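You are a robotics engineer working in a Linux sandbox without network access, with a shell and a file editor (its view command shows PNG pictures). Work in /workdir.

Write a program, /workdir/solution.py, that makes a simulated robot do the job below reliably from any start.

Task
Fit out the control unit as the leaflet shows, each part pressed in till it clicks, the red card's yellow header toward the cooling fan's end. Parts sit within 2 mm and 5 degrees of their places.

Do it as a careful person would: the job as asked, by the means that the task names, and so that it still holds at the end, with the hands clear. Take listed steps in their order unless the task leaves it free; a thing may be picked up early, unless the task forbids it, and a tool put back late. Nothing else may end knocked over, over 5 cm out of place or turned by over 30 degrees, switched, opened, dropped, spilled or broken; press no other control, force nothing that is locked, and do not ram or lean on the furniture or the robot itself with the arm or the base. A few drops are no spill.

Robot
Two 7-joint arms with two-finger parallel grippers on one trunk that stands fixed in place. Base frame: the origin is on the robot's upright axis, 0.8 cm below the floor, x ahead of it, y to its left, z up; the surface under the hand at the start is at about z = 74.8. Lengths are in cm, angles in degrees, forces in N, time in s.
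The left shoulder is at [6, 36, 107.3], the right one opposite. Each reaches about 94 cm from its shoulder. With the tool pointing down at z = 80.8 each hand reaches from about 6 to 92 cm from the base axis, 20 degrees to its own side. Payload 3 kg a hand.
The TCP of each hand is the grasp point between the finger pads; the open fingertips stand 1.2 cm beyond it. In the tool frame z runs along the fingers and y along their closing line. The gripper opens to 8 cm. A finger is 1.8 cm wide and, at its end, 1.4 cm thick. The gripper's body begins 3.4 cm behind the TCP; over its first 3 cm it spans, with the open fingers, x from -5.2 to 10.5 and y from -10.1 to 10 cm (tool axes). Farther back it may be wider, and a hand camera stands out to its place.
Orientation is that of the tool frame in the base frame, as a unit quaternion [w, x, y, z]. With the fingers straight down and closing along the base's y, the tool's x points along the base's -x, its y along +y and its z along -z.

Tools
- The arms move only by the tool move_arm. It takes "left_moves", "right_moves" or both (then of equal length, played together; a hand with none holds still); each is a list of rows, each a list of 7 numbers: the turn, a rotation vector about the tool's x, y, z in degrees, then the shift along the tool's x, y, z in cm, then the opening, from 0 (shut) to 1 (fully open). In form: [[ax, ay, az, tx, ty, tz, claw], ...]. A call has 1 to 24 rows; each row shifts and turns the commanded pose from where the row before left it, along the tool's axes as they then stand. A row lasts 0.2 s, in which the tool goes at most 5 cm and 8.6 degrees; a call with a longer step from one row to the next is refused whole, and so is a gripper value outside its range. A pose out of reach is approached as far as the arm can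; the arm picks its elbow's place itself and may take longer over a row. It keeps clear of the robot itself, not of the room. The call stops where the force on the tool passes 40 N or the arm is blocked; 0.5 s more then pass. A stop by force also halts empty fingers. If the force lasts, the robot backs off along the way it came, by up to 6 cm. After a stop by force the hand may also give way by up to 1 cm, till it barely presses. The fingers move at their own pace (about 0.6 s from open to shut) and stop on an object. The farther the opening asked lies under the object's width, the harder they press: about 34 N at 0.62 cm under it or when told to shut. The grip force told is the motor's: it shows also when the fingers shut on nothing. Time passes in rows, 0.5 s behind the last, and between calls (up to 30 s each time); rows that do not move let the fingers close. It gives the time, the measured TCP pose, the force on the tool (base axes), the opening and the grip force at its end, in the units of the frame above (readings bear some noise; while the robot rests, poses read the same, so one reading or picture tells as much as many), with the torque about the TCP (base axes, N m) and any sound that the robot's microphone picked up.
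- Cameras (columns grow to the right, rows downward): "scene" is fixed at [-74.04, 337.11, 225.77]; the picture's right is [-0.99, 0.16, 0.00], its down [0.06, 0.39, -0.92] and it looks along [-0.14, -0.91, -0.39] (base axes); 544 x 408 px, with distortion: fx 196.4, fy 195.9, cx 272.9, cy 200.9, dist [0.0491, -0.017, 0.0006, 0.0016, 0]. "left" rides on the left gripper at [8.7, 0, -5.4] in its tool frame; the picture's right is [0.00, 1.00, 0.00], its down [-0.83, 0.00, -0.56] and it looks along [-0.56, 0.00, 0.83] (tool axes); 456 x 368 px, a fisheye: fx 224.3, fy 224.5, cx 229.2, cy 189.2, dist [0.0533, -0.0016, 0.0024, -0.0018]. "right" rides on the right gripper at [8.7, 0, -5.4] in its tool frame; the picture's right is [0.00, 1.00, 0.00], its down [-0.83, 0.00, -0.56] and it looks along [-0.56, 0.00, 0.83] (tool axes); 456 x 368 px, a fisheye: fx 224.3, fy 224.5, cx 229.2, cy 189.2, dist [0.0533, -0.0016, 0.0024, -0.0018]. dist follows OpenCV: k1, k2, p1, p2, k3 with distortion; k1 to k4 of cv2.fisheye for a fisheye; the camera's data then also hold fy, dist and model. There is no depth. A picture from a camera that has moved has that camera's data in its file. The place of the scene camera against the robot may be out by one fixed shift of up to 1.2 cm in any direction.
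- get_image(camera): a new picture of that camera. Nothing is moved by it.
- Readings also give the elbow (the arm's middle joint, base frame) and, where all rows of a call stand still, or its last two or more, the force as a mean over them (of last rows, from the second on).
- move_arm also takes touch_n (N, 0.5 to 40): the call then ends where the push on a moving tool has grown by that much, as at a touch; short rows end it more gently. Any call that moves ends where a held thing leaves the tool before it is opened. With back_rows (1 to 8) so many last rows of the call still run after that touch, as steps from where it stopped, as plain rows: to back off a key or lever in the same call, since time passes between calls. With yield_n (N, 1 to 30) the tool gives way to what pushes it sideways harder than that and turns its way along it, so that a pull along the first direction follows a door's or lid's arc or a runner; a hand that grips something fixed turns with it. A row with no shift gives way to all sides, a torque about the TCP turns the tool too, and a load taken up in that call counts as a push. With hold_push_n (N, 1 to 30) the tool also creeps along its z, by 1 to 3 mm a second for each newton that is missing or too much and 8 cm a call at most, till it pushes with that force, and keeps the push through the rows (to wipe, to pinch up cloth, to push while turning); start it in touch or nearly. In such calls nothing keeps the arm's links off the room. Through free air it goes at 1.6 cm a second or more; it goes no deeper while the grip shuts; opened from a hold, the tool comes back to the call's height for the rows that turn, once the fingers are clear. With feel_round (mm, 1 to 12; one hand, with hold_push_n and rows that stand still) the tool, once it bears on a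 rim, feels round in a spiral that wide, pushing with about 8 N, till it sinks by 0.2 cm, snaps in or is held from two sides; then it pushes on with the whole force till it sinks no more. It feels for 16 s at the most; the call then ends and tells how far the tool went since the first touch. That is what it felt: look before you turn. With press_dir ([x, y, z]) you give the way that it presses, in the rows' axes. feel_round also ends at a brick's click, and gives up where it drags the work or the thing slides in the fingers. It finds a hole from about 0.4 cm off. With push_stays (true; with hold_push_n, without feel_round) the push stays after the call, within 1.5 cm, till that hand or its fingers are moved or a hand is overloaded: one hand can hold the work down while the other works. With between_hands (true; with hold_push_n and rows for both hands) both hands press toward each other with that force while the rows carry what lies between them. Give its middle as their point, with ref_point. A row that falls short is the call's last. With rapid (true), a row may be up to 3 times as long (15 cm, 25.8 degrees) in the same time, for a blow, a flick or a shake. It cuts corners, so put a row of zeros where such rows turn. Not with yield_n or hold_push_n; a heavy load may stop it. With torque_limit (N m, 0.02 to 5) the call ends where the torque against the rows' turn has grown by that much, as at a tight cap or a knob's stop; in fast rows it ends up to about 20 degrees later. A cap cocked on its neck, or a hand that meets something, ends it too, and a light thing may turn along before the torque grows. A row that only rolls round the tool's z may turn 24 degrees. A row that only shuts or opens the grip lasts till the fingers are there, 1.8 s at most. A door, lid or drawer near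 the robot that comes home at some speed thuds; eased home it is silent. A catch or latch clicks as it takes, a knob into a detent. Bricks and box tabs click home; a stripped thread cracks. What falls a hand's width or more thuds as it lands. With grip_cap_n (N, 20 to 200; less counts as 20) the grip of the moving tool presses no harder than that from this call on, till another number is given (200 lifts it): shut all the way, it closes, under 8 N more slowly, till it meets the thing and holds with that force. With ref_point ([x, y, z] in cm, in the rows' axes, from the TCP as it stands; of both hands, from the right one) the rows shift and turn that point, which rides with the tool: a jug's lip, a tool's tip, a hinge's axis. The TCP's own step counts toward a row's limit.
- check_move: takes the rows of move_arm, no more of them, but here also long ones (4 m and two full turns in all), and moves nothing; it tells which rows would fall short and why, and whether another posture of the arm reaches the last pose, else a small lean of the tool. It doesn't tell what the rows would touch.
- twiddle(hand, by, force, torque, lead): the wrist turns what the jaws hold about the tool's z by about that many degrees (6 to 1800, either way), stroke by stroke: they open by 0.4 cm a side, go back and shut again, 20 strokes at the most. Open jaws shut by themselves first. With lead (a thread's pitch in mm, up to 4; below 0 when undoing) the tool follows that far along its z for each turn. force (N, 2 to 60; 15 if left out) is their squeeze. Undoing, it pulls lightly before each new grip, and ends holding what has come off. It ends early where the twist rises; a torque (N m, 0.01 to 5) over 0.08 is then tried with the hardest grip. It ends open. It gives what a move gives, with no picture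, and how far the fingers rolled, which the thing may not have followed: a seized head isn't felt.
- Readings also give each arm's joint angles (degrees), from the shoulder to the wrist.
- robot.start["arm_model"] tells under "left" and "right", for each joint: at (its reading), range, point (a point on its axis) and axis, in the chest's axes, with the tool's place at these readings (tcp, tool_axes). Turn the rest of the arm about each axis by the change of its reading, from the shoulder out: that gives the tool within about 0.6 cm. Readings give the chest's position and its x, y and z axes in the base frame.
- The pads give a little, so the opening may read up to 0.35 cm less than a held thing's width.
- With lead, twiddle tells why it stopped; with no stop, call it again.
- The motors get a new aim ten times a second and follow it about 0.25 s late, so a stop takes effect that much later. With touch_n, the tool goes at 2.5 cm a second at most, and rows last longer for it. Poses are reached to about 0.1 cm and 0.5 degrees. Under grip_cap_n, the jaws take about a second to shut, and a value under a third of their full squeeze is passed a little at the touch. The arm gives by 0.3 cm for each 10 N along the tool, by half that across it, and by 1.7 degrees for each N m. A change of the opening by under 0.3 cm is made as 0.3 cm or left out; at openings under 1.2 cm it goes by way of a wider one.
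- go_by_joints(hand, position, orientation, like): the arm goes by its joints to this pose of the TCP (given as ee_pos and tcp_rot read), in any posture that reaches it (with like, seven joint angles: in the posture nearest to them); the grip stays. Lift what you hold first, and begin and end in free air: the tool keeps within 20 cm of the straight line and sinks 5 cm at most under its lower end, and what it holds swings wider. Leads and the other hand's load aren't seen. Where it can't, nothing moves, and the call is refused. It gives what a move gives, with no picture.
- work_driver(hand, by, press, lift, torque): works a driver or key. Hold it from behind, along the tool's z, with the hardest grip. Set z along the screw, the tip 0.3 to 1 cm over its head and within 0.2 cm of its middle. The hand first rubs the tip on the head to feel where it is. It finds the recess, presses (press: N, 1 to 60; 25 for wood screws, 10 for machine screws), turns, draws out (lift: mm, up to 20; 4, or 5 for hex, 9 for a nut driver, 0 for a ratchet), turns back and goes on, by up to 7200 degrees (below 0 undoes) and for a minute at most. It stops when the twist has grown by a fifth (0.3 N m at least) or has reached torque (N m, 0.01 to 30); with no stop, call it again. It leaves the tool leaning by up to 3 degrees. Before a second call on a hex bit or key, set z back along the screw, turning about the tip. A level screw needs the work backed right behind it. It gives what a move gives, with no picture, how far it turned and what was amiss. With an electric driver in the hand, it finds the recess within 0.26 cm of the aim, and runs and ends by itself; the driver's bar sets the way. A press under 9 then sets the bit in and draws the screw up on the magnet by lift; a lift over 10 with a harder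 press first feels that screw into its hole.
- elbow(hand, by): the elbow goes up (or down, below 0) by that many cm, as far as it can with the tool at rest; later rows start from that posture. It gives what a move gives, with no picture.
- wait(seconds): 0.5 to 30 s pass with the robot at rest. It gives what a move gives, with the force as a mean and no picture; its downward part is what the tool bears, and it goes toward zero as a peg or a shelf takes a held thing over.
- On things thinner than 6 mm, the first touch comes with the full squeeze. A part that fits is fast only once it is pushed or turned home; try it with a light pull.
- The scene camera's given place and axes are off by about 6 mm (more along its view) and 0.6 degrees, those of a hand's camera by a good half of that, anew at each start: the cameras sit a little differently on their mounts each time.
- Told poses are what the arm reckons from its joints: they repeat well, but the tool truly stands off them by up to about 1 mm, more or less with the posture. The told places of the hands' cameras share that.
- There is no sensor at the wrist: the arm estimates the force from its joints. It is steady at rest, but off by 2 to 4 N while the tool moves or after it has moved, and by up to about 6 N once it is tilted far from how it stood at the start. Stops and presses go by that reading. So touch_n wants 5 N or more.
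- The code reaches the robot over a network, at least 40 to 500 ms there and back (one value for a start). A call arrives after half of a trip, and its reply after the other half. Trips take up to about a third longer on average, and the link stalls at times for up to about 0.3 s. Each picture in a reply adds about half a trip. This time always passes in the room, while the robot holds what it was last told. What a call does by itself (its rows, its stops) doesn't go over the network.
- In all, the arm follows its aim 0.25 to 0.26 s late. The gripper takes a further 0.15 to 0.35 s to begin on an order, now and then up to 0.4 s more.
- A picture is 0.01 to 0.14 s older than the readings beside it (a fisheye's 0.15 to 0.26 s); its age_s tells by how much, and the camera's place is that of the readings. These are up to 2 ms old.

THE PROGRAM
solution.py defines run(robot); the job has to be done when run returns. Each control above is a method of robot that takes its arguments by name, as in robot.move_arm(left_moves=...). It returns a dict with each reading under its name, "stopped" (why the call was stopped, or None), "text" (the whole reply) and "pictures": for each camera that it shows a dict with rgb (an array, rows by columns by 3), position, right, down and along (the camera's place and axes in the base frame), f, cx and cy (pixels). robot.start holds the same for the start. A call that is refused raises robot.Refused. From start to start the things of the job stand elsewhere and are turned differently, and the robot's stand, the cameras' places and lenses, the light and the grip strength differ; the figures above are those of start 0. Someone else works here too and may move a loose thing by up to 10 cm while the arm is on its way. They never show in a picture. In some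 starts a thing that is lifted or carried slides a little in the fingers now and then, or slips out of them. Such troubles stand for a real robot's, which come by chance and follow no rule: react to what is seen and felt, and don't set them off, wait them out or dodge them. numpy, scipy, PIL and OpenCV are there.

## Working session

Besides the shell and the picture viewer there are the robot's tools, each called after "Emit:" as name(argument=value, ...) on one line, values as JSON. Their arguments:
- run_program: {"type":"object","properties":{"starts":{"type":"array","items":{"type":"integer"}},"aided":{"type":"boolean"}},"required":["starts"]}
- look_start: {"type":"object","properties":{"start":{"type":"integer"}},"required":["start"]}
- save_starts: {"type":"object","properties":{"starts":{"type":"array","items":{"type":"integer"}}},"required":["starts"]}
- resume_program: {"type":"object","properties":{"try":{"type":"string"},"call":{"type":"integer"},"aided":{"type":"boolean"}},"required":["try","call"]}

Start 0 reads:
time: 0.0
left_ee_pos: [53.65, 41.16, 100.61]
left_tcp_rot: [-0.001, 0.0, 1.0, 0.0]
left_ft_force: [0.0, 0.0, 0.0]
left_torque: [0.0, 0.0, 0.0]
left_opening: 7.99
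left_grasp_force: 0.0
left_joint angles: [-6.5, -6.8, 0.3, 136.8, 0.1, 50.2, -6.2]
left_elbow: [10.39, 36.5, 139.7]
right_ee_pos: [55.76, -13.91, 99.69]
right_tcp_rot: [0.0, 0.0, 1.0, 0.0]
right_ft_force: [0.0, 0.0, 0.0]
right_torque: [0.0, 0.0, 0.0]
right_opening: 7.99
right_grasp_force: 0.0
right_joint angles: [19.3, 4.4, 4.7, 124.7, -0.5, 51.0, 24.3]
right_elbow: [15.78, -31.9, 138.2]
chest position: [-0.0, -0.02, 107.3]
chest axes: [[1.0, 0.0, 0.0], [0.0, 1.0, 0.0], [0.0, 0.0, 1.0]]
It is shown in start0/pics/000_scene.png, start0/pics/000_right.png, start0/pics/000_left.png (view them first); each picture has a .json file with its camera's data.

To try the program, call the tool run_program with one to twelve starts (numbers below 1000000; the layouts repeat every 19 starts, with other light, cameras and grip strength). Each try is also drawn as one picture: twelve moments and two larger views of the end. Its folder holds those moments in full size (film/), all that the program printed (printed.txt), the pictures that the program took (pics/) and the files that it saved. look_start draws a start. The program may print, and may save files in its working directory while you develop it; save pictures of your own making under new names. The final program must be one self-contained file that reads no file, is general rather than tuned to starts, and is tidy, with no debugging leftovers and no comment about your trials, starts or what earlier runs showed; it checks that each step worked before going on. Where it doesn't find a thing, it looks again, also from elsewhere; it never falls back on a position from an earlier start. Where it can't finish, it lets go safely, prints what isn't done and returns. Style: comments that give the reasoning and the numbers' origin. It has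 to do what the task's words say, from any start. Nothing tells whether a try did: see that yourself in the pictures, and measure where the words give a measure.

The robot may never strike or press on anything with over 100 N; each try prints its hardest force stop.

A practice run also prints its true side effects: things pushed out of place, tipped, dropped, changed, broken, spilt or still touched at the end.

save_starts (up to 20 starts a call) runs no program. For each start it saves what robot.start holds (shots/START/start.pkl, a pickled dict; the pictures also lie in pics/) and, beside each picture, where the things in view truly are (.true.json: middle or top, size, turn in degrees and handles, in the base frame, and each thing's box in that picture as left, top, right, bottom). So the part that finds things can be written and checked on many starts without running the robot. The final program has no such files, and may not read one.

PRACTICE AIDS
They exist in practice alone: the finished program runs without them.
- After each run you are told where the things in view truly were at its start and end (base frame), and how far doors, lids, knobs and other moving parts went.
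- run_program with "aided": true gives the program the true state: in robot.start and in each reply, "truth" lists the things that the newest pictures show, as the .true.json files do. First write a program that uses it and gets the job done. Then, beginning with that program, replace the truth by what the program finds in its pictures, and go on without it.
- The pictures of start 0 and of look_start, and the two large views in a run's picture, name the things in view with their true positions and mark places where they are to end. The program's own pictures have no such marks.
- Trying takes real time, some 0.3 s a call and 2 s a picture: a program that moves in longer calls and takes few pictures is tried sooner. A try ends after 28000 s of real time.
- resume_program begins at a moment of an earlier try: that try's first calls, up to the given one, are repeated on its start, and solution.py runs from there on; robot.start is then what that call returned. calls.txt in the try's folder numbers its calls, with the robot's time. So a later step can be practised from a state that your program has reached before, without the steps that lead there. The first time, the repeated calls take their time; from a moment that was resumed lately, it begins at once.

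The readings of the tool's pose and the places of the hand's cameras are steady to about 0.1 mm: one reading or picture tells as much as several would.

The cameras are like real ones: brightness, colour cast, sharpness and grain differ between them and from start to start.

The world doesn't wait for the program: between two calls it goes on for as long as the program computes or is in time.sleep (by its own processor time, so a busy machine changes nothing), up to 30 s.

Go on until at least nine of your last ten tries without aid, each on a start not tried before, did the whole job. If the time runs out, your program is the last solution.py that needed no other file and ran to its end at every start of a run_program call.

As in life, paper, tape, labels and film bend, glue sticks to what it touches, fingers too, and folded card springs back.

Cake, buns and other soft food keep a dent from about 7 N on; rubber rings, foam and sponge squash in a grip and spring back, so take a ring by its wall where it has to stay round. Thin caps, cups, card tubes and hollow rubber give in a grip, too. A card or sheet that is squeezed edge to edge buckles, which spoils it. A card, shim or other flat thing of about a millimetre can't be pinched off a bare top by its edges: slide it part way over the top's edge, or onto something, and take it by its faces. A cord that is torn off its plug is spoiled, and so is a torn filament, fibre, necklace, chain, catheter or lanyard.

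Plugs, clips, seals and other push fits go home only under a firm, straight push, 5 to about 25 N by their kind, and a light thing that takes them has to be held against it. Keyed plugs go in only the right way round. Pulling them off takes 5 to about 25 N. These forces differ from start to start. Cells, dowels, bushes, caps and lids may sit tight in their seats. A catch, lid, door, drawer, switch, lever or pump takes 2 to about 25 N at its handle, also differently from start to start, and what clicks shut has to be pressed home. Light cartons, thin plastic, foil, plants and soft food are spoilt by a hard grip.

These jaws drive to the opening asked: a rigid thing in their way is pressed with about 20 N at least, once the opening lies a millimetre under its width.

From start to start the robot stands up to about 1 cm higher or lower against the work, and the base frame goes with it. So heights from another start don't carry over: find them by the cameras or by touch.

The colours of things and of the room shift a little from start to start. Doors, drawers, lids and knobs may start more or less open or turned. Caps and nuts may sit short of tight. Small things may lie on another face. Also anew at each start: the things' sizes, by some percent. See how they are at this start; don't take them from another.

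```bash
cd /workdir; ls -laR . | head -50; cat start0/pics/*.json; nproc; free -g
```

```text
.:
total 16
drwxr-xr-x  4 agent agent 4096 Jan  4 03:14 .
drwxr-xr-x 22 root  root  4096 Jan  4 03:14 ..
drwxr-xr-x  2 agent agent 4096 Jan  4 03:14 pics
drwxr-xr-x  3 agent agent 4096 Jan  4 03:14 start0

./pics:
total 8
drwxr-xr-x 2 agent agent 4096 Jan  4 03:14 .
drwxr-xr-x 4 agent agent 4096 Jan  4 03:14 ..

./start0:
total 12
drwxr-xr-x 3 agent agent 4096 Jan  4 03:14 .
drwxr-xr-x 4 agent agent 4096 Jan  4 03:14 ..
drwxr-xr-x 2 agent agent 4096 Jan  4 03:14 pics

./start0/pics:
total 848
drwxr-xr-x 2 agent agent   4096 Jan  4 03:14 .
drwxr-xr-x 3 agent agent   4096 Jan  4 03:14 ..
-rw-r--r-- 1 agent agent    272 Jan  1  1970 000_left.json
-rw-r--r-- 1 agent agent 234865 Jan  1  1970 000_left.png
-rw-r--r-- 1 agent agent    269 Jan  1  1970 000_right.json
-rw-r--r-- 1 agent agent 250941 Jan  1  1970 000_right.png
-rw-r--r-- 1 agent agent    274 Jan  1  1970 000_scene.json
-rw-r--r-- 1 agent agent 354341 Jan  1  1970 000_scene.png
{"position": [45.05, 41.24, 105.95], "right": [-0.0006, 1.0, -0.0021], "down": [0.8277, 0.0018, 0.5612], "along": [0.5612, -0.0015, -0.8277], "f": 224.3, "cx": 229.2, "cy": 189.2, "fy": 224.5, "dist": [0.0533, -0.0016, 0.0024, -0.0018], "model": "fisheye", "age_s": 0.197}{"position": [47.06, -13.99, 105.06], "right": [0.0, 1.0, -0.0012], "down": [0.8266, 0.0006, 0.5627], "along": [0.5627, -0.0011, -0.8266], "f": 224.3, "cx": 229.2, "cy": 189.2, "fy": 224.5, "dist": [0.0533, -0.0016, 0.0024, -0.0018], "model": "fisheye", "age_s": 0.175}{"position": [-74.04, 337.11, 225.77], "right": [-0.9877, 0.1561, 0.0], "down": [0.0614, 0.3888, -0.9193], "along": [-0.1435, -0.908, -0.3937], "f": 196.4, "cx": 272.9, "cy": 200.9, "fy": 195.9, "dist": [0.0491, -0.017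, 0.0006, 0.0016, 0], "model": "radial", "age_s": 0.084}2
               total        used        free      shared  buff/cache   available
Mem:               3           0           3           0           0           3
Swap:              0           0           0
```

View /workdir/start0/pics/000_scene.png

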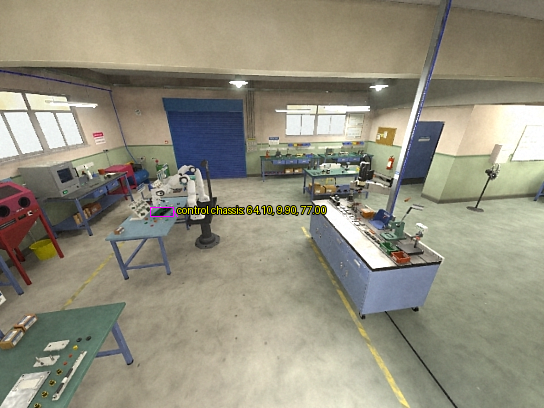

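View /workdir/start0/pics/000_right.png

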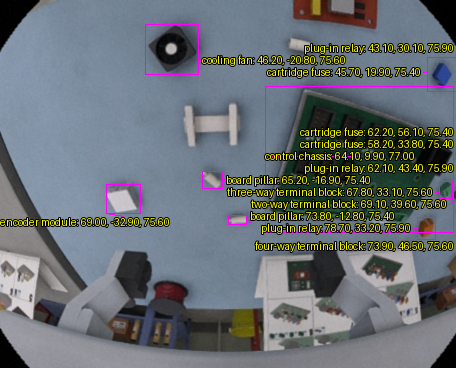

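View /workdir/start0/pics/000_left.png

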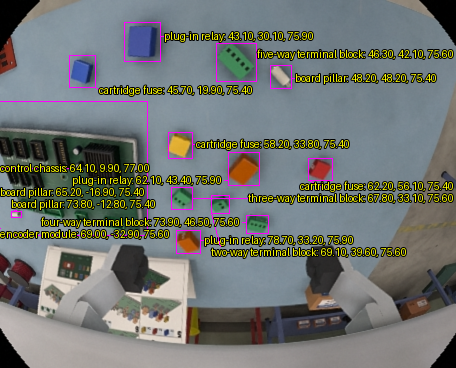

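Emit:
save_starts(starts=[0,1,2,3,4,5,6,7,8,9,10,11,12,13,14,15,16,17,18])

```text
shots/0: start.pkl, pics/000_scene.true.json, pics/000_right.true.json, pics/000_left.true.json
shots/1: start.pkl, pics/000_scene.true.json, pics/000_right.true.json, pics/000_left.true.json
shots/2: start.pkl, pics/000_scene.true.json, pics/000_right.true.json, pics/000_left.true.json
shots/3: start.pkl, pics/000_scene.true.json, pics/000_right.true.json, pics/000_left.true.json
shots/4: start.pkl, pics/000_scene.true.json, pics/000_right.true.json, pics/000_left.true.json
shots/5: start.pkl, pics/000_scene.true.json, pics/000_right.true.json, pics/000_left.true.json
shots/6: start.pkl, pics/000_scene.true.json, pics/000_right.true.json, pics/000_left.true.json
shots/7: start.pkl, pics/000_scene.true.json, pics/000_right.true.json, pics/000_left.true.json
shots/8: start.pkl, pics/000_scene.true.json, pics/000_right.true.json, pics/000_left.true.json
shots/9: start.pkl, pics/000_scene.true.json, pics/000_right.true.json, pics/000_left.true.json
shots/10: start.pkl, pics/000_scene.true.json, pics/000_right.true.json, pics/000_left.true.json
shots/11: start.pkl, pics/000_scene.true.json, pics/000_right.true.json, pics/000_left.true.json
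shots/12: start.pkl, pics/000_scene.true.json, pics/000_right.true.json, pics/000_left.true.json
shots/13: start.pkl, pics/000_scene.true.json, pics/000_right.true.json, pics/000_left.true.json
shots/14: start.pkl, pics/000_scene.true.json, pics/000_right.true.json, pics/000_left.true.json
shots/15: start.pkl, pics/000_scene.true.json, pics/000_right.true.json, pics/000_left.true.json
shots/16: start.pkl, pics/000_scene.true.json, pics/000_right.true.json, pics/000_left.true.json
shots/17: start.pkl, pics/000_scene.true.json, pics/000_right.true.json, pics/000_left.true.json
shots/18: start.pkl, pics/000_scene.true.json, pics/000_right.true.json, pics/000_left.true.json
```

Emit:
look_start(start=1)

```text
time: 0.0
left_ee_pos: [63.36, 19.15, 105.42]
left_tcp_rot: [0.0, 0.002, 1.0, 0.0]
left_ft_force: [0.0, 0.0, 0.0]
left_torque: [0.0, 0.0, 0.0]
left_opening: 8.0
left_grasp_force: 0.1
left_joint angles: [11.3, 9.4, 5.3, 109.1, -1.1, 61.6, 16.9]
left_elbow: [18.92, 32.61, 137.11]
right_ee_pos: [51.03, -24.78, 103.33]
right_tcp_rot: [0.0, 0.001, 1.0, 0.0]
right_ft_force: [0.0, 0.0, 0.0]
right_torque: [0.0, 0.0, 0.0]
right_opening: 8.0
right_grasp_force: 0.1
right_joint angles: [7.1, -11.7, 6.7, 137.6, 1.7, 54.0, 12.8]
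right_elbow: [7.51, -34.8, 139.9]
chest position: [0.0, -0.01, 107.31]
chest axes: [[1.0, -0.0005, 0.0], [0.0005, 1.0, 0.0], [0.0, 0.0, 1.0]]
pictures: runs/002_start1/pics/000_scene.png, runs/002_start1/pics/000_right.png, runs/002_start1/pics/000_left.png
```

```bash
cd /workdir; ls -R shots/0 runs | head -40; cat shots/0/pics/000_left.true.json; echo; cat shots/0/pics/000_right.true.json; echo; cat shots/0/pics/000_scene.true.json; python3 -c "
import pickle
d=pickle.load(open('shots/0/start.pkl','rb'))
for k,v in d.items():
    if k=='pictures':
        for c,p in v.items(): print(c,{a:(b if a!='rgb' else b.shape) for a,b in p.items()})
    else: print(k,repr(v)[:3000])
"
```

```text
runs:
002_start1

runs/002_start1:
pics

runs/002_start1/pics:
000_left.json
000_left.png
000_right.json
000_right.png
000_scene.json
000_scene.png

shots/0:
pics
start.pkl

shots/0/pics:
000_left.json
000_left.png
000_left.true.json
000_right.json
000_right.png
000_right.true.json
000_scene.json
000_scene.png
000_scene.true.json
{"time_s": 0.0, "things": [{"name": "control chassis", "centre": [64.1, 9.9, 77.0], "size": [32.2, 20.4, 4.4], "yaw": 80.0, "tilt": 0, "foot_top_z": [74.8, 79.2], "box": [-9, 101, 147, 235]}, {"name": "plug-in relay", "centre": [62.1, 43.4, 75.9], "size": [2.3, 3.0, 3.9], "yaw": 145.0, "tilt": 90, "foot_top_z": [74.8, 77.0], "box": [228, 152, 259, 185]}, {"name": "plug-in relay", "centre": [43.1, 30.1, 75.9], "size": [2.3, 3.0, 3.9], "yaw": -9.0, "tilt": 90, "foot_top_z": [74.8, 77.0], "box": [124, 22, 160, 61]}, {"name": "plug-in relay", "centre": [78.7, 33.2, 75.9], "size": [2.3, 3.0, 3.9], "yaw": 25.0, "tilt": 90, "foot_top_z": [74.8, 77.0], "box": [176, 230, 200, 253]}, {"name": "cartridge fuse", "centre": [58.2, 33.8, 75.4], "size": [1.3, 2.8, 2.8], "yaw":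 -115.0, "tilt": 90, "foot_top_z": [74.8, 76.1], "box": [168, 132, 192, 158]}, {"name": "cartridge fuse", "centre": [62.2, 56.1, 75.4], "size": [1.3, 2.8, 2.8], "yaw": 70.0, "tilt": 90, "foot_top_z": [74.8, 76.1], "box": [308, 158, 332, 180]}, {"name": "cartridge fuse", "centre": [45.7, 19.9, 75.4], "size": [1.3, 2.8, 2.8], "yaw": 153.0, "tilt": 90, "foot_top_z": [74.8, 76.1], "box": [69, 55, 95, 87]}, {"name": "three-way terminal block", "centre": [67.8, 33.1, 75.6], "size": [2.7, 1.6, 2.6], "yaw": 45.0, "tilt": 90, "foot_top_z": [74.8, 76.4], "box": [171, 187, 192, 209]}, {"name": "five-way terminal block", "centre": [46.3, 42.1, 75.6], "size": [4.3, 1.6, 2.6], "yaw": -135.0, "tilt": 90, "foot_top_z": [74.8, 76.4], "box": [216, 43, 256, 81]}, {"name": "two-way terminal block", "centre": [69.1, 39.6, 75.6], "size": [1.8, 1.6, 2.6], "yaw": -149.0, "tilt": 90, "foot_top_z": [74.8, 76.4], "box": [211, 195, 229, 213]}, {"name": "four-way terminal block", "centre": [73.9, 46.5, 75.6], "size": [3.5, 1.6, 2.6], "yaw": -107.0, "tilt": 90, "foot_top_z": [74.8, 76.4], "box": [246, 215, 268, 233]}, {"name": "encoder module", "centre": [69.0, -32.9, 75.6], "size": [1.6, 4.5, 4.3], "yaw": 10.0, "tilt": 90, "foot_top_z": [74.8, 76.4], "box": [-38, 188, -22, 206]}, {"name": "cooling fan", "centre": [46.2, -20.8, 75.6], "size": [4.3, 4.3, 1.7], "yaw": 120.0, "tilt": 0, "foot_top_z": [74.8, 76.5]}, {"name": "board pillar", "centre": [48.2, 48.2, 75.4], "size": [1.3, 1.3, 3.3], "yaw": 45.0, "tilt": 90, "foot_top_z": [74.8, 76.1], "box": [270, 65, 291, 88]}, {"name": "board pillar", "centre": [65.2, -16.9, 75.4], "size": [1.3, 1.3, 3.3], "yaw": -136.0, "tilt": 90, "foot_top_z": [74.8, 76.1], "box": [-14, 181, -3, 192]}, {"name": "board pillar", "centre": [73.8, -12.8, 75.4], "size": [1.3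, 1.3, 3.3], "yaw": -83.0, "tilt": 90, "foot_top_z": [74.8, 76.1], "box": [11, 211, 21, 217]}]}
{"time_s": 0.0, "things": [{"name": "control chassis", "centre": [64.1, 9.9, 77.0], "size": [32.2, 20.4, 4.4], "yaw": 80.0, "tilt": 0, "foot_top_z": [74.8, 79.2], "box": [265, 86, 453, 232]}, {"name": "plug-in relay", "centre": [62.1, 43.4, 75.9], "size": [2.3, 3.0, 3.9], "yaw": 145.0, "tilt": 90, "foot_top_z": [74.8, 77.0], "box": [471, 157, 490, 181]}, {"name": "plug-in relay", "centre": [43.1, 30.1, 75.9], "size": [2.3, 3.0, 3.9], "yaw": -9.0, "tilt": 90, "foot_top_z": [74.8, 77.0], "box": [460, 51, 489, 92]}, {"name": "plug-in relay", "centre": [78.7, 33.2, 75.9], "size": [2.3, 3.0, 3.9], "yaw": 25.0, "tilt": 90, "foot_top_z": [74.8, 77.0], "box": [417, 217, 435, 239]}, {"name": "cartridge fuse", "centre": [58.2, 33.8, 75.4], "size": [1.3, 2.8, 2.8], "yaw": -115.0, "tilt": 90, "foot_top_z": [74.8, 76.1], "box": [456, 139, 473, 160]}, {"name": "cartridge fuse", "centre": [62.2, 56.1, 75.4], "size": [1.3, 2.8, 2.8], "yaw": 70.0, "tilt": 90, "foot_top_z": [74.8, 76.1], "box": [495, 164, 500, 177]}, {"name": "cartridge fuse", "centre": [45.7, 19.9, 75.4], "size": [1.3, 2.8, 2.8], "yaw": 153.0, "tilt": 90, "foot_top_z": [74.8, 76.1], "box": [427, 57, 456, 91]}, {"name": "three-way terminal block", "centre": [67.8, 33.1, 75.6], "size": [2.7, 1.6, 2.6], "yaw": 45.0, "tilt": 90, "foot_top_z": [74.8, 76.4], "box": [439, 181, 452, 198]}, {"name": "five-way terminal block", "centre": [46.3, 42.1, 75.6], "size": [4.3, 1.6, 2.6], "yaw": -135.0, "tilt": 90, "foot_top_z": [74.8, 76.4]}, {"name": "two-way terminal block", "centre": [69.1, 39.6, 75.6], "size": [1.8, 1.6, 2.6], "yaw": -149.0, "tilt": 90, "foot_top_z": [74.8, 76.4], "box": [453, 187, 465, 201]}, {"name": "four-way terminal block",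 "centre": [73.9, 46.5, 75.6], "size": [3.5, 1.6, 2.6], "yaw": -107.0, "tilt": 90, "foot_top_z": [74.8, 76.4], "box": [457, 201, 472, 216]}, {"name": "encoder module", "centre": [69.0, -32.9, 75.6], "size": [1.6, 4.5, 4.3], "yaw": 10.0, "tilt": 90, "foot_top_z": [74.8, 76.4], "box": [106, 184, 140, 213]}, {"name": "cooling fan", "centre": [46.2, -20.8, 75.6], "size": [4.3, 4.3, 1.7], "yaw": 120.0, "tilt": 0, "foot_top_z": [74.8, 76.5], "box": [145, 24, 198, 74]}, {"name": "board pillar", "centre": [48.2, 48.2, 75.4], "size": [1.3, 1.3, 3.3], "yaw": 45.0, "tilt": 90, "foot_top_z": [74.8, 76.1]}, {"name": "board pillar", "centre": [65.2, -16.9, 75.4], "size": [1.3, 1.3, 3.3], "yaw": -136.0, "tilt": 90, "foot_top_z": [74.8, 76.1], "box": [202, 171, 222, 188]}, {"name": "board pillar", "centre": [73.8, -12.8, 75.4], "size": [1.3, 1.3, 3.3], "yaw": -83.0, "tilt": 90, "foot_top_z": [74.8, 76.1], "box": [228, 215, 246, 224]}]}
{"time_s": 0.0, "things": [{"name": "control chassis", "centre": [64.1, 9.9, 77.0], "size": [32.2, 20.4, 4.4], "yaw": 80.0, "tilt": 0, "foot_top_z": [74.8, 79.2], "box": [150, 207, 173, 216]}, {"name": "plug-in relay", "centre": [62.1, 43.4, 75.9], "size": [2.3, 3.0, 3.9], "yaw": 145.0, "tilt": 90, "foot_top_z": [74.8, 77.0]}, {"name": "plug-in relay", "centre": [43.1, 30.1, 75.9], "size": [2.3, 3.0, 3.9], "yaw": -9.0, "tilt": 90, "foot_top_z": [74.8, 77.0]}, {"name": "plug-in relay", "centre": [78.7, 33.2, 75.9], "size": [2.3, 3.0, 3.9], "yaw": 25.0, "tilt": 90, "foot_top_z": [74.8, 77.0]}, {"name": "cartridge fuse", "centre": [58.2, 33.8, 75.4], "size": [1.3, 2.8, 2.8], "yaw": -115.0, "tilt": 90, "foot_top_z": [74.8, 76.1]}, {"name": "cartridge fuse", "centre": [62.2, 56.1, 75.4], "size": [1.3, 2.8, 2.8], "yaw": 70.0, "tilt": 90, "foot_top_z": [74.8, 76.1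]}, {"name": "cartridge fuse", "centre": [45.7, 19.9, 75.4], "size": [1.3, 2.8, 2.8], "yaw": 153.0, "tilt": 90, "foot_top_z": [74.8, 76.1]}, {"name": "three-way terminal block", "centre": [67.8, 33.1, 75.6], "size": [2.7, 1.6, 2.6], "yaw": 45.0, "tilt": 90, "foot_top_z": [74.8, 76.4]}, {"name": "five-way terminal block", "centre": [46.3, 42.1, 75.6], "size": [4.3, 1.6, 2.6], "yaw": -135.0, "tilt": 90, "foot_top_z": [74.8, 76.4]}, {"name": "two-way terminal block", "centre": [69.1, 39.6, 75.6], "size": [1.8, 1.6, 2.6], "yaw": -149.0, "tilt": 90, "foot_top_z": [74.8, 76.4]}, {"name": "four-way terminal block", "centre": [73.9, 46.5, 75.6], "size": [3.5, 1.6, 2.6], "yaw": -107.0, "tilt": 90, "foot_top_z": [74.8, 76.4]}, {"name": "encoder module", "centre": [69.0, -32.9, 75.6], "size": [1.6, 4.5, 4.3], "yaw": 10.0, "tilt": 90, "foot_top_z": [74.8, 76.4]}, {"name": "cooling fan", "centre": [46.2, -20.8, 75.6], "size": [4.3, 4.3, 1.7], "yaw": 120.0, "tilt": 0, "foot_top_z": [74.8, 76.5]}, {"name": "board pillar", "centre": [48.2, 48.2, 75.4], "size": [1.3, 1.3, 3.3], "yaw": 45.0, "tilt": 90, "foot_top_z": [74.8, 76.1]}, {"name": "board pillar", "centre": [65.2, -16.9, 75.4], "size": [1.3, 1.3, 3.3], "yaw": -136.0, "tilt": 90, "foot_top_z": [74.8, 76.1]}, {"name": "board pillar", "centre": [73.8, -12.8, 75.4], "size": [1.3, 1.3, 3.3], "yaw": -83.0, "tilt": 90, "foot_top_z": [74.8, 76.1]}]}stopped None
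text 'time: 0.0\nleft_ee_pos: [53.65, 41.16, 100.61]\nleft_tcp_rot: [-0.001, 0.0, 1.0, 0.0]\nleft_ft_force: [0.0, 0.0, 0.0]\nleft_torque: [0.0, 0.0, 0.0]\nleft_opening: 7.99\nleft_grasp_force: 0.0\nleft_joint angles: [-6.5, -6.8, 0.3, 136.8, 0.1, 50.2, -6.2]\nleft_elbow: [10.39, 36.5, 139.7]\nright_ee_pos: [55.76, -13.91, 99.69]\nright_tcp_rot: [0.0, 0.0, 1.0, 0.0]\nright_ft_force: [0.0, 0.0, 0.0]\nright_torque: [0.0, 0.0, 0.0]\nright_opening: 7.99\nright_grasp_force: 0.0\nright_joint angles: [19.3, 4.4, 4.7, 124.7, -0.5, 51.0, 24.3]\nright_elbow: [15.78, -31.9, 138.2]\nchest position: [-0.0, -0.02, 107.3]\nchest axes: [[1.0, 0.0, 0.0], [0.0, 1.0, 0.0], [0.0, 0.0, 1.0]]'
time 0.0
left_ee_pos [53.65, 41.16, 100.61]
left_tcp_rot [-0.001, 0.0, 1.0, 0.0]
left_ft_force [0.0, 0.0, 0.0]
left_torque [0.0, 0.0, 0.0]
left_opening 7.99
left_grasp_force 0.0
left_joint angles [-6.5, -6.8, 0.3, 136.8, 0.1, 50.2, -6.2]
left_elbow [10.39, 36.5, 139.7]
right_ee_pos [55.76, -13.91, 99.69]
right_tcp_rot [0.0, 0.0, 1.0, 0.0]
right_ft_force [0.0, 0.0, 0.0]
right_torque [0.0, 0.0, 0.0]
right_opening 7.99
right_grasp_force 0.0
right_joint angles [19.3, 4.4, 4.7, 124.7, -0.5, 51.0, 24.3]
right_elbow [15.78, -31.9, 138.2]
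chest position [-0.0, -0.02, 107.3]
chest axes [[1.0, 0.0, 0.0], [0.0, 1.0, 0.0], [0.0, 0.0, 1.0]]
scene {'position': array([-74.04, 337.11, 225.77]), 'right': array([-0.9877,  0.1561,  0.    ]), 'down': array([ 0.0614,  0.3888, -0.9193]), 'along': array([-0.1435, -0.908 , -0.3937]), 'f': 196.4, 'cx': 272.9, 'cy': 200.9, 'fy': 195.9, 'dist': array([ 0.0491, -0.017 ,  0.0006,  0.0016,  0.    ]), 'model': 'radial', 'age_s': 0.084, 'rgb': (408, 544, 3)}
right {'position': array([ 47.06, -13.99, 105.06]), 'right': array([ 0.    ,  1.    , -0.0012]), 'down': array([8.266e-01, 6.000e-04, 5.627e-01]), 'along': array([ 0.5627, -0.0011, -0.8266]), 'f': 224.3, 'cx': 229.2, 'cy': 189.2, 'fy': 224.5, 'dist': array([ 0.0533, -0.0016,  0.0024, -0.0018]), 'model': 'fisheye', 'age_s': 0.175, 'rgb': (368, 456, 3)}
left {'position': array([ 45.05,  41.24, 105.95]), 'right': array([-6.0e-04,  1.0e+00, -2.1e-03]), 'down': array([0.8277, 0.0018, 0.5612]), 'along': array([ 0.5612, -0.0015, -0.8277]), 'f': 224.3, 'cx': 229.2, 'cy': 189.2, 'fy': 224.5, 'dist': array([ 0.0533, -0.0016,  0.0024, -0.0018]), 'model': 'fisheye', 'age_s': 0.197, 'rgb': (368, 456, 3)}
arm_model {'left': {'at': [-6.46, -6.84, 0.28, 136.79, 0.07, 50.17, -6.19], 'range': [[-164.0, 164.0], [-99.0, 99.0], [-164.0, 164.0], [6.0, 174.0], [-164.0, 164.0], [-33.0, 179.0], [-209.0, 119.0]], 'point': [[6.0, 36.0, 0.0], [6.0, 36.0, 0.0], [2.26, 35.58, 31.38], [10.4, 36.46, 32.36], [44.93, 40.21, 14.02], [44.93, 40.21, 14.02], [53.66, 41.16, 3.31]], 'axis': [[0.0, 0.0, -1.0], [-0.1126, 0.9936, 0.0], [0.1184, 0.0134, -0.9929], [-0.1077, 0.9942, 0.0006], [-0.7621, -0.0829, 0.6421], [-0.1084, 0.9941, -0.0003], [0.0021, 0.0005, 1.0]], 'slides': [False, False, False, False, False, False, False], 'tcp': [53.64, 41.15, -6.69], 'tool_axes':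 [[-1.0, -0.0007, 0.0021], [-0.0007, 1.0, -0.0005], [-0.0021, -0.0005, -1.0]]}, 'right': {'at': [19.33, 4.36, 4.65, 124.71, -0.45, 50.95, 24.27], 'range': [[-164.0, 164.0], [-99.0, 99.0], [-164.0, 164.0], [6.0, 174.0], [-164.0, 164.0], [-33.0, 179.0], [-209.0, 119.0]], 'point': [[6.0, -36.0, 0.0], [6.0, -36.0, 0.0], [8.26, -35.21, 31.51], [15.78, -31.86, 30.88], [47.73, -17.53, 13.1], [47.73, -17.53, 13.1], [55.76, -13.91, 2.4]], 'axis': [[0.0, 0.0, 1.0], [-0.331, 0.9436, 0.0], [0.0717, 0.0251, 0.9971], [-0.4063, 0.9137, 0.0062], [0.708, 0.3191, -0.63], [-0.4109, 0.9117, 0.0], [0.0, 0.0, -1.0]], 'slides': [False, False, False, False, False, False, False], 'tcp': [55.76, -13.91, -7.6], 'tool_axes': [[-1.0, 0.0001, 0.0], [0.0001, 1.0, 0.0], [0.0, 0.0, -1.0]]}}
```

View /workdir/runs/002_start1/pics/000_left.png

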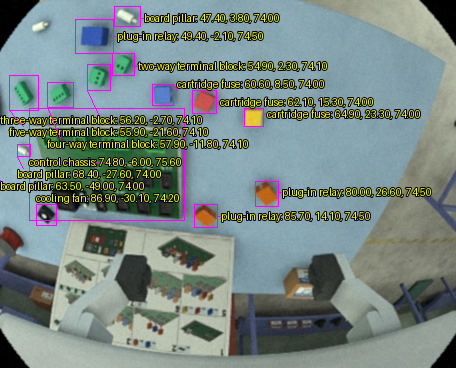

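View /workdir/runs/002_start1/pics/000_right.png

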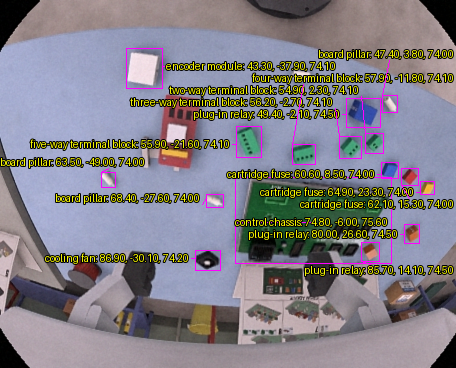

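```bash
cd /workdir; mkdir -p dev view; cat > dev/mont.py <<'E'
import pickle,cv2,numpy as np,sys
for g in range(0,19,4):
    rows=[]
    for s in range(g,min(g+4,19)):
        d=pickle.load(open(f'shots/{s}/start.pkl','rb'))
        rows.append(np.hstack([d['pictures'][c]['rgb'][::-1,::-1,::-1] for c in('left','right')]))
    while len(rows)<4: rows.append(np.zeros_like(rows[0]))
    cv2.imwrite(f'view/m{g}.png',np.vstack([np.hstack(rows[:2]),np.hstack(rows[2:])]))
E
python3 dev/mont.py; python3 -c "
import json,glob
for s in range(19):
    seen={}
    for c in ('left','right','scene'):
        for t in json.load(open(f'shots/{s}/pics/000_{c}.true.json'))['things']:
            seen[(t['name'],tuple(t['centre']))]=t
    print('---',s,len(seen))
    if s<3:
      for k,t in sorted(seen.items()): print({a:b for a,b in t.items() if a!='box'})
    else: print([ (t['name'],t['centre'],t['size'],t['yaw']) for k,t in seen.items() if 'chassis' in k[0] or 'card' in k[0] or 'leaf' in k[0]])
"; python3 -c "import cv2,scipy,numpy;print(cv2.__version__,scipy.__version__,numpy.__version__)"; pip list 2>/dev/null | head -50
```

```text
--- 0 16
{'name': 'board pillar', 'centre': [48.2, 48.2, 75.4], 'size': [1.3, 1.3, 3.3], 'yaw': 45.0, 'tilt': 90, 'foot_top_z': [74.8, 76.1]}
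{'name': 'board pillar', 'centre': [65.2, -16.9, 75.4], 'size': [1.3, 1.3, 3.3], 'yaw': -136.0, 'tilt': 90, 'foot_top_z': [74.8, 76.1]}
{'name': 'board pillar', 'centre': [73.8, -12.8, 75.4], 'size': [1.3, 1.3, 3.3], 'yaw': -83.0, 'tilt': 90, 'foot_top_z': [74.8, 76.1]}
{'name': 'cartridge fuse', 'centre': [45.7, 19.9, 75.4], 'size': [1.3, 2.8, 2.8], 'yaw': 153.0, 'tilt': 90, 'foot_top_z': [74.8, 76.1]}
{'name': 'cartridge fuse', 'centre': [58.2, 33.8, 75.4], 'size': [1.3, 2.8, 2.8], 'yaw': -115.0, 'tilt': 90, 'foot_top_z': [74.8, 76.1]}
{'name': 'cartridge fuse', 'centre': [62.2, 56.1, 75.4], 'size': [1.3, 2.8, 2.8], 'yaw': 70.0, 'tilt': 90, 'foot_top_z': [74.8, 76.1]}
{'name': 'control chassis', 'centre': [64.1, 9.9, 77.0], 'size': [32.2, 20.4, 4.4], 'yaw': 80.0, 'tilt': 0, 'foot_top_z': [74.8, 79.2]}
{'name': 'cooling fan', 'centre': [46.2, -20.8, 75.6], 'size': [4.3, 4.3, 1.7], 'yaw': 120.0, 'tilt': 0, 'foot_top_z': [74.8, 76.5]}
{'name': 'encoder module', 'centre': [69.0, -32.9, 75.6], 'size': [1.6, 4.5, 4.3], 'yaw': 10.0, 'tilt': 90, 'foot_top_z': [74.8, 76.4]}
{'name': 'five-way terminal block', 'centre': [46.3, 42.1, 75.6], 'size': [4.3, 1.6, 2.6], 'yaw': -135.0, 'tilt': 90, 'foot_top_z': [74.8, 76.4]}
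{'name': 'four-way terminal block', 'centre': [73.9, 46.5, 75.6], 'size': [3.5, 1.6, 2.6], 'yaw': -107.0, 'tilt': 90, 'foot_top_z': [74.8, 76.4]}
{'name': 'plug-in relay', 'centre': [43.1, 30.1, 75.9], 'size': [2.3, 3.0, 3.9], 'yaw': -9.0, 'tilt': 90, 'foot_top_z': [74.8, 77.0]}
{'name': 'plug-in relay', 'centre': [62.1, 43.4, 75.9], 'size': [2.3, 3.0, 3.9], 'yaw': 145.0, 'tilt': 90, 'foot_top_z': [74.8, 77.0]}
{'name': 'plug-in relay', 'centre': [78.7, 33.2, 75.9], 'size': [2.3, 3.0, 3.9], 'yaw': 25.0, 'tilt': 90, 'foot_top_z': [74.8, 77.0]}
{'name': 'three-way terminal block', 'centre': [67.8, 33.1, 75.6], 'size': [2.7, 1.6, 2.6], 'yaw': 45.0, 'tilt': 90, 'foot_top_z': [74.8, 76.4]}
{'name': 'two-way terminal block', 'centre': [69.1, 39.6, 75.6], 'size': [1.8, 1.6, 2.6], 'yaw': -149.0, 'tilt': 90, 'foot_top_z': [74.8, 76.4]}
--- 1 16
{'name': 'board pillar', 'centre': [47.4, 3.8, 74.0], 'size': [1.3, 1.3, 3.3], 'yaw': 55.0, 'tilt': 90, 'foot_top_z': [73.3, 74.7]}
{'name': 'board pillar', 'centre': [63.5, -49.0, 74.0], 'size': [1.3, 1.3, 3.3], 'yaw': 32.0, 'tilt': 90, 'foot_top_z': [73.3, 74.7]}
{'name': 'board pillar', 'centre': [68.4, -27.6, 74.0], 'size': [1.3, 1.3, 3.3], 'yaw': 58.0, 'tilt': 90, 'foot_top_z': [73.3, 74.7]}
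{'name': 'cartridge fuse', 'centre': [60.6, 8.5, 74.0], 'size': [1.3, 2.8, 2.8], 'yaw': -93.0, 'tilt': 90, 'foot_top_z': [73.3, 74.6]}
{'name': 'cartridge fuse', 'centre': [62.1, 15.3, 74.0], 'size': [1.3, 2.8, 2.8], 'yaw': 153.0, 'tilt': 90, 'foot_top_z': [73.3, 74.6]}
{'name': 'cartridge fuse', 'centre': [64.9, 23.3, 74.0], 'size': [1.3, 2.8, 2.8], 'yaw': 0.0, 'tilt': 90, 'foot_top_z': [73.3, 74.6]}
{'name': 'control chassis', 'centre': [74.8, -6.0, 75.6], 'size': [32.4, 20.5, 4.4], 'yaw': -97.0, 'tilt': 0, 'foot_top_z': [73.3, 77.8]}
{'name': 'cooling fan', 'centre': [86.9, -30.1, 74.2], 'size': [4.3, 4.3, 1.7], 'yaw': -53.0, 'tilt': 0, 'foot_top_z': [73.3, 75.1]}
{'name': 'encoder module', 'centre': [43.3, -37.9, 74.1], 'size': [1.6, 4.5, 4.3], 'yaw': -105.0, 'tilt': 90, 'foot_top_z': [73.3, 75.0]}
{'name': 'five-way terminal block', 'centre': [55.9, -21.6, 74.1], 'size': [4.3, 1.6, 2.6], 'yaw': 24.0, 'tilt': 90, 'foot_top_z': [73.3, 75.0]}
{'name': 'four-way terminal block', 'centre': [57.9, -11.8, 74.1], 'size': [3.5, 1.6, 2.6], 'yaw': 108.0, 'tilt': 90, 'foot_top_z': [73.3, 75.0]}
{'name': 'plug-in relay', 'centre': [49.4, -2.1, 74.5], 'size': [2.3, 3.0, 3.9], 'yaw': 76.0, 'tilt': 90, 'foot_top_z': [73.3, 75.6]}
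{'name': 'plug-in relay', 'centre': [80.0, 26.6, 74.5], 'size': [2.3, 3.0, 3.9], 'yaw': 36.0, 'tilt': 90, 'foot_top_z': [73.3, 75.6]}
{'name': 'plug-in relay', 'centre': [85.7, 14.1, 74.5], 'size': [2.3, 3.0, 3.9], 'yaw': -137.0, 'tilt': 90, 'foot_top_z': [73.3, 75.6]}
{'name': 'three-way terminal block', 'centre': [56.2, -2.7, 74.1], 'size': [2.7, 1.6, 2.6], 'yaw': 148.0, 'tilt': 90, 'foot_top_z': [73.3, 75.0]}
{'name': 'two-way terminal block', 'centre': [54.9, 2.3, 74.1], 'size': [1.9, 1.6, 2.6], 'yaw': 54.0, 'tilt': 90, 'foot_top_z': [73.3, 75.0]}
--- 2 16
{'name': 'board pillar', 'centre': [34.5, 22.8, 74.5], 'size': [1.2, 1.2, 3.0], 'yaw': -155.0, 'tilt': 90, 'foot_top_z': [73.9, 75.1]}
{'name': 'board pillar', 'centre': [36.1, 7.7, 74.5], 'size': [1.2, 1.2, 3.0], 'yaw': 91.0, 'tilt': 90, 'foot_top_z': [73.9, 75.1]}
{'name': 'board pillar', 'centre': [59.8, 31.3, 74.5], 'size': [1.2, 1.2, 3.0], 'yaw': -97.0, 'tilt': 90, 'foot_top_z': [73.9, 75.1]}
{'name': 'cartridge fuse', 'centre': [53.7, 32.0, 74.5], 'size': [1.2, 2.5, 2.5], 'yaw': 119.0, 'tilt': 90, 'foot_top_z': [73.9, 75.1]}
{'name': 'cartridge fuse', 'centre': [61.4, 55.9, 74.5], 'size': [1.2, 2.5, 2.5], 'yaw': 65.0, 'tilt': 90, 'foot_top_z': [73.9, 75.1]}
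{'name': 'cartridge fuse', 'centre': [68.0, 21.8, 74.5], 'size': [1.2, 2.5, 2.5], 'yaw': -86.0, 'tilt': 90, 'foot_top_z': [73.9, 75.1]}
{'name': 'control chassis', 'centre': [51.4, 10.9, 75.9], 'size': [28.8, 18.2, 3.9], 'yaw': 85.0, 'tilt': 0, 'foot_top_z': [73.9, 77.9]}
{'name': 'cooling fan', 'centre': [37.2, -12.7, 74.7], 'size': [3.8, 3.8, 1.5], 'yaw': -120.0, 'tilt': 0, 'foot_top_z': [73.9, 75.5]}
{'name': 'encoder module', 'centre': [52.8, -27.3, 74.6], 'size': [1.4, 4.0, 3.8], 'yaw': 157.0, 'tilt': 90, 'foot_top_z': [73.9, 75.4]}
{'name': 'five-way terminal block', 'centre': [35.4, 1.5, 74.6], 'size': [3.9, 1.4, 2.3], 'yaw': 173.0, 'tilt': 90, 'foot_top_z': [73.9, 75.4]}
{'name': 'four-way terminal block', 'centre': [41.0, 39.6, 74.6], 'size': [3.1, 1.4, 2.3], 'yaw': -18.0, 'tilt': 90, 'foot_top_z': [73.9, 75.4]}
{'name': 'plug-in relay', 'centre': [45.1, 46.3, 74.9], 'size': [2.0, 2.7, 3.5], 'yaw': 150.0, 'tilt': 90, 'foot_top_z': [73.9, 75.9]}
{'name': 'plug-in relay', 'centre': [49.7, 37.9, 74.9], 'size': [2.0, 2.7, 3.5], 'yaw': -78.0, 'tilt': 90, 'foot_top_z': [73.9, 75.9]}
{'name': 'plug-in relay', 'centre': [62.0, 39.1, 74.9], 'size': [2.0, 2.7, 3.5], 'yaw': -40.0, 'tilt': 90, 'foot_top_z': [73.9, 75.9]}
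{'name': 'three-way terminal block', 'centre': [50.8, 58.3, 74.6], 'size': [2.4, 1.4, 2.3], 'yaw': 76.0, 'tilt': 90, 'foot_top_z': [73.9, 75.4]}
{'name': 'two-way terminal block', 'centre': [64.7, 25.5, 74.6], 'size': [1.7, 1.4, 2.3], 'yaw': 104.0, 'tilt': 90, 'foot_top_z': [73.9, 75.4]}
--- 3 16
[('control chassis', [61.8, 11.8, 75.2], [29.8, 18.9, 4.1], -88.0)]
--- 4 16
[('control chassis', [71.2, 11.9, 76.9], [32.3, 20.4, 4.4], -78.0)]
--- 5 16
[('control chassis', [60.7, 3.1, 76.6], [29.2, 18.5, 4.0], -104.0)]
--- 6 16
[('control chassis', [58.3, 1.8, 75.7], [31.0, 19.7, 4.2], -99.0)]
--- 7 16
[('control chassis', [56.1, -1.8, 75.2], [30.1, 19.0, 4.1], -96.0)]
--- 8 16
[('control chassis', [53.7, 18.0, 76.3], [29.5, 18.7, 4.0], -80.0)]
--- 9 16
[('control chassis', [59.7, -4.3, 76.9], [28.2, 17.8, 3.9], 81.0)]
--- 10 16
[('control chassis', [68.4, 14.2, 75.2], [28.8, 18.2, 3.9], -89.0)]
--- 11 16
[('control chassis', [59.5, -2.6, 75.8], [31.9, 20.2, 4.4], -71.0)]
--- 12 16
[('control chassis', [62.7, 0.3, 76.2], [29.3, 18.5, 4.0], 111.0)]
--- 13 16
[('control chassis', [54.7, 12.8, 76.5], [31.2, 19.7, 4.3], -78.0)]
--- 14 16
[('control chassis', [48.4, 21.7, 76.8], [29.7, 18.8, 4.1], -89.0)]
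--- 15 16
[('control chassis', [49.3, 16.7, 77.1], [32.4, 20.5, 4.4], 103.0)]
--- 16 16
[('control chassis', [52.4, -9.9, 75.4], [29.0, 18.4, 4.0], -94.0)]
--- 17 16
[('control chassis', [68.2, 7.1, 77.0], [31.4, 19.9, 4.3], -86.0)]
--- 18 16
[('control chassis', [68.6, -11.7, 76.7], [31.9, 20.2, 4.4], -96.0)]
4.12.0 1.16.1 2.3.5
```

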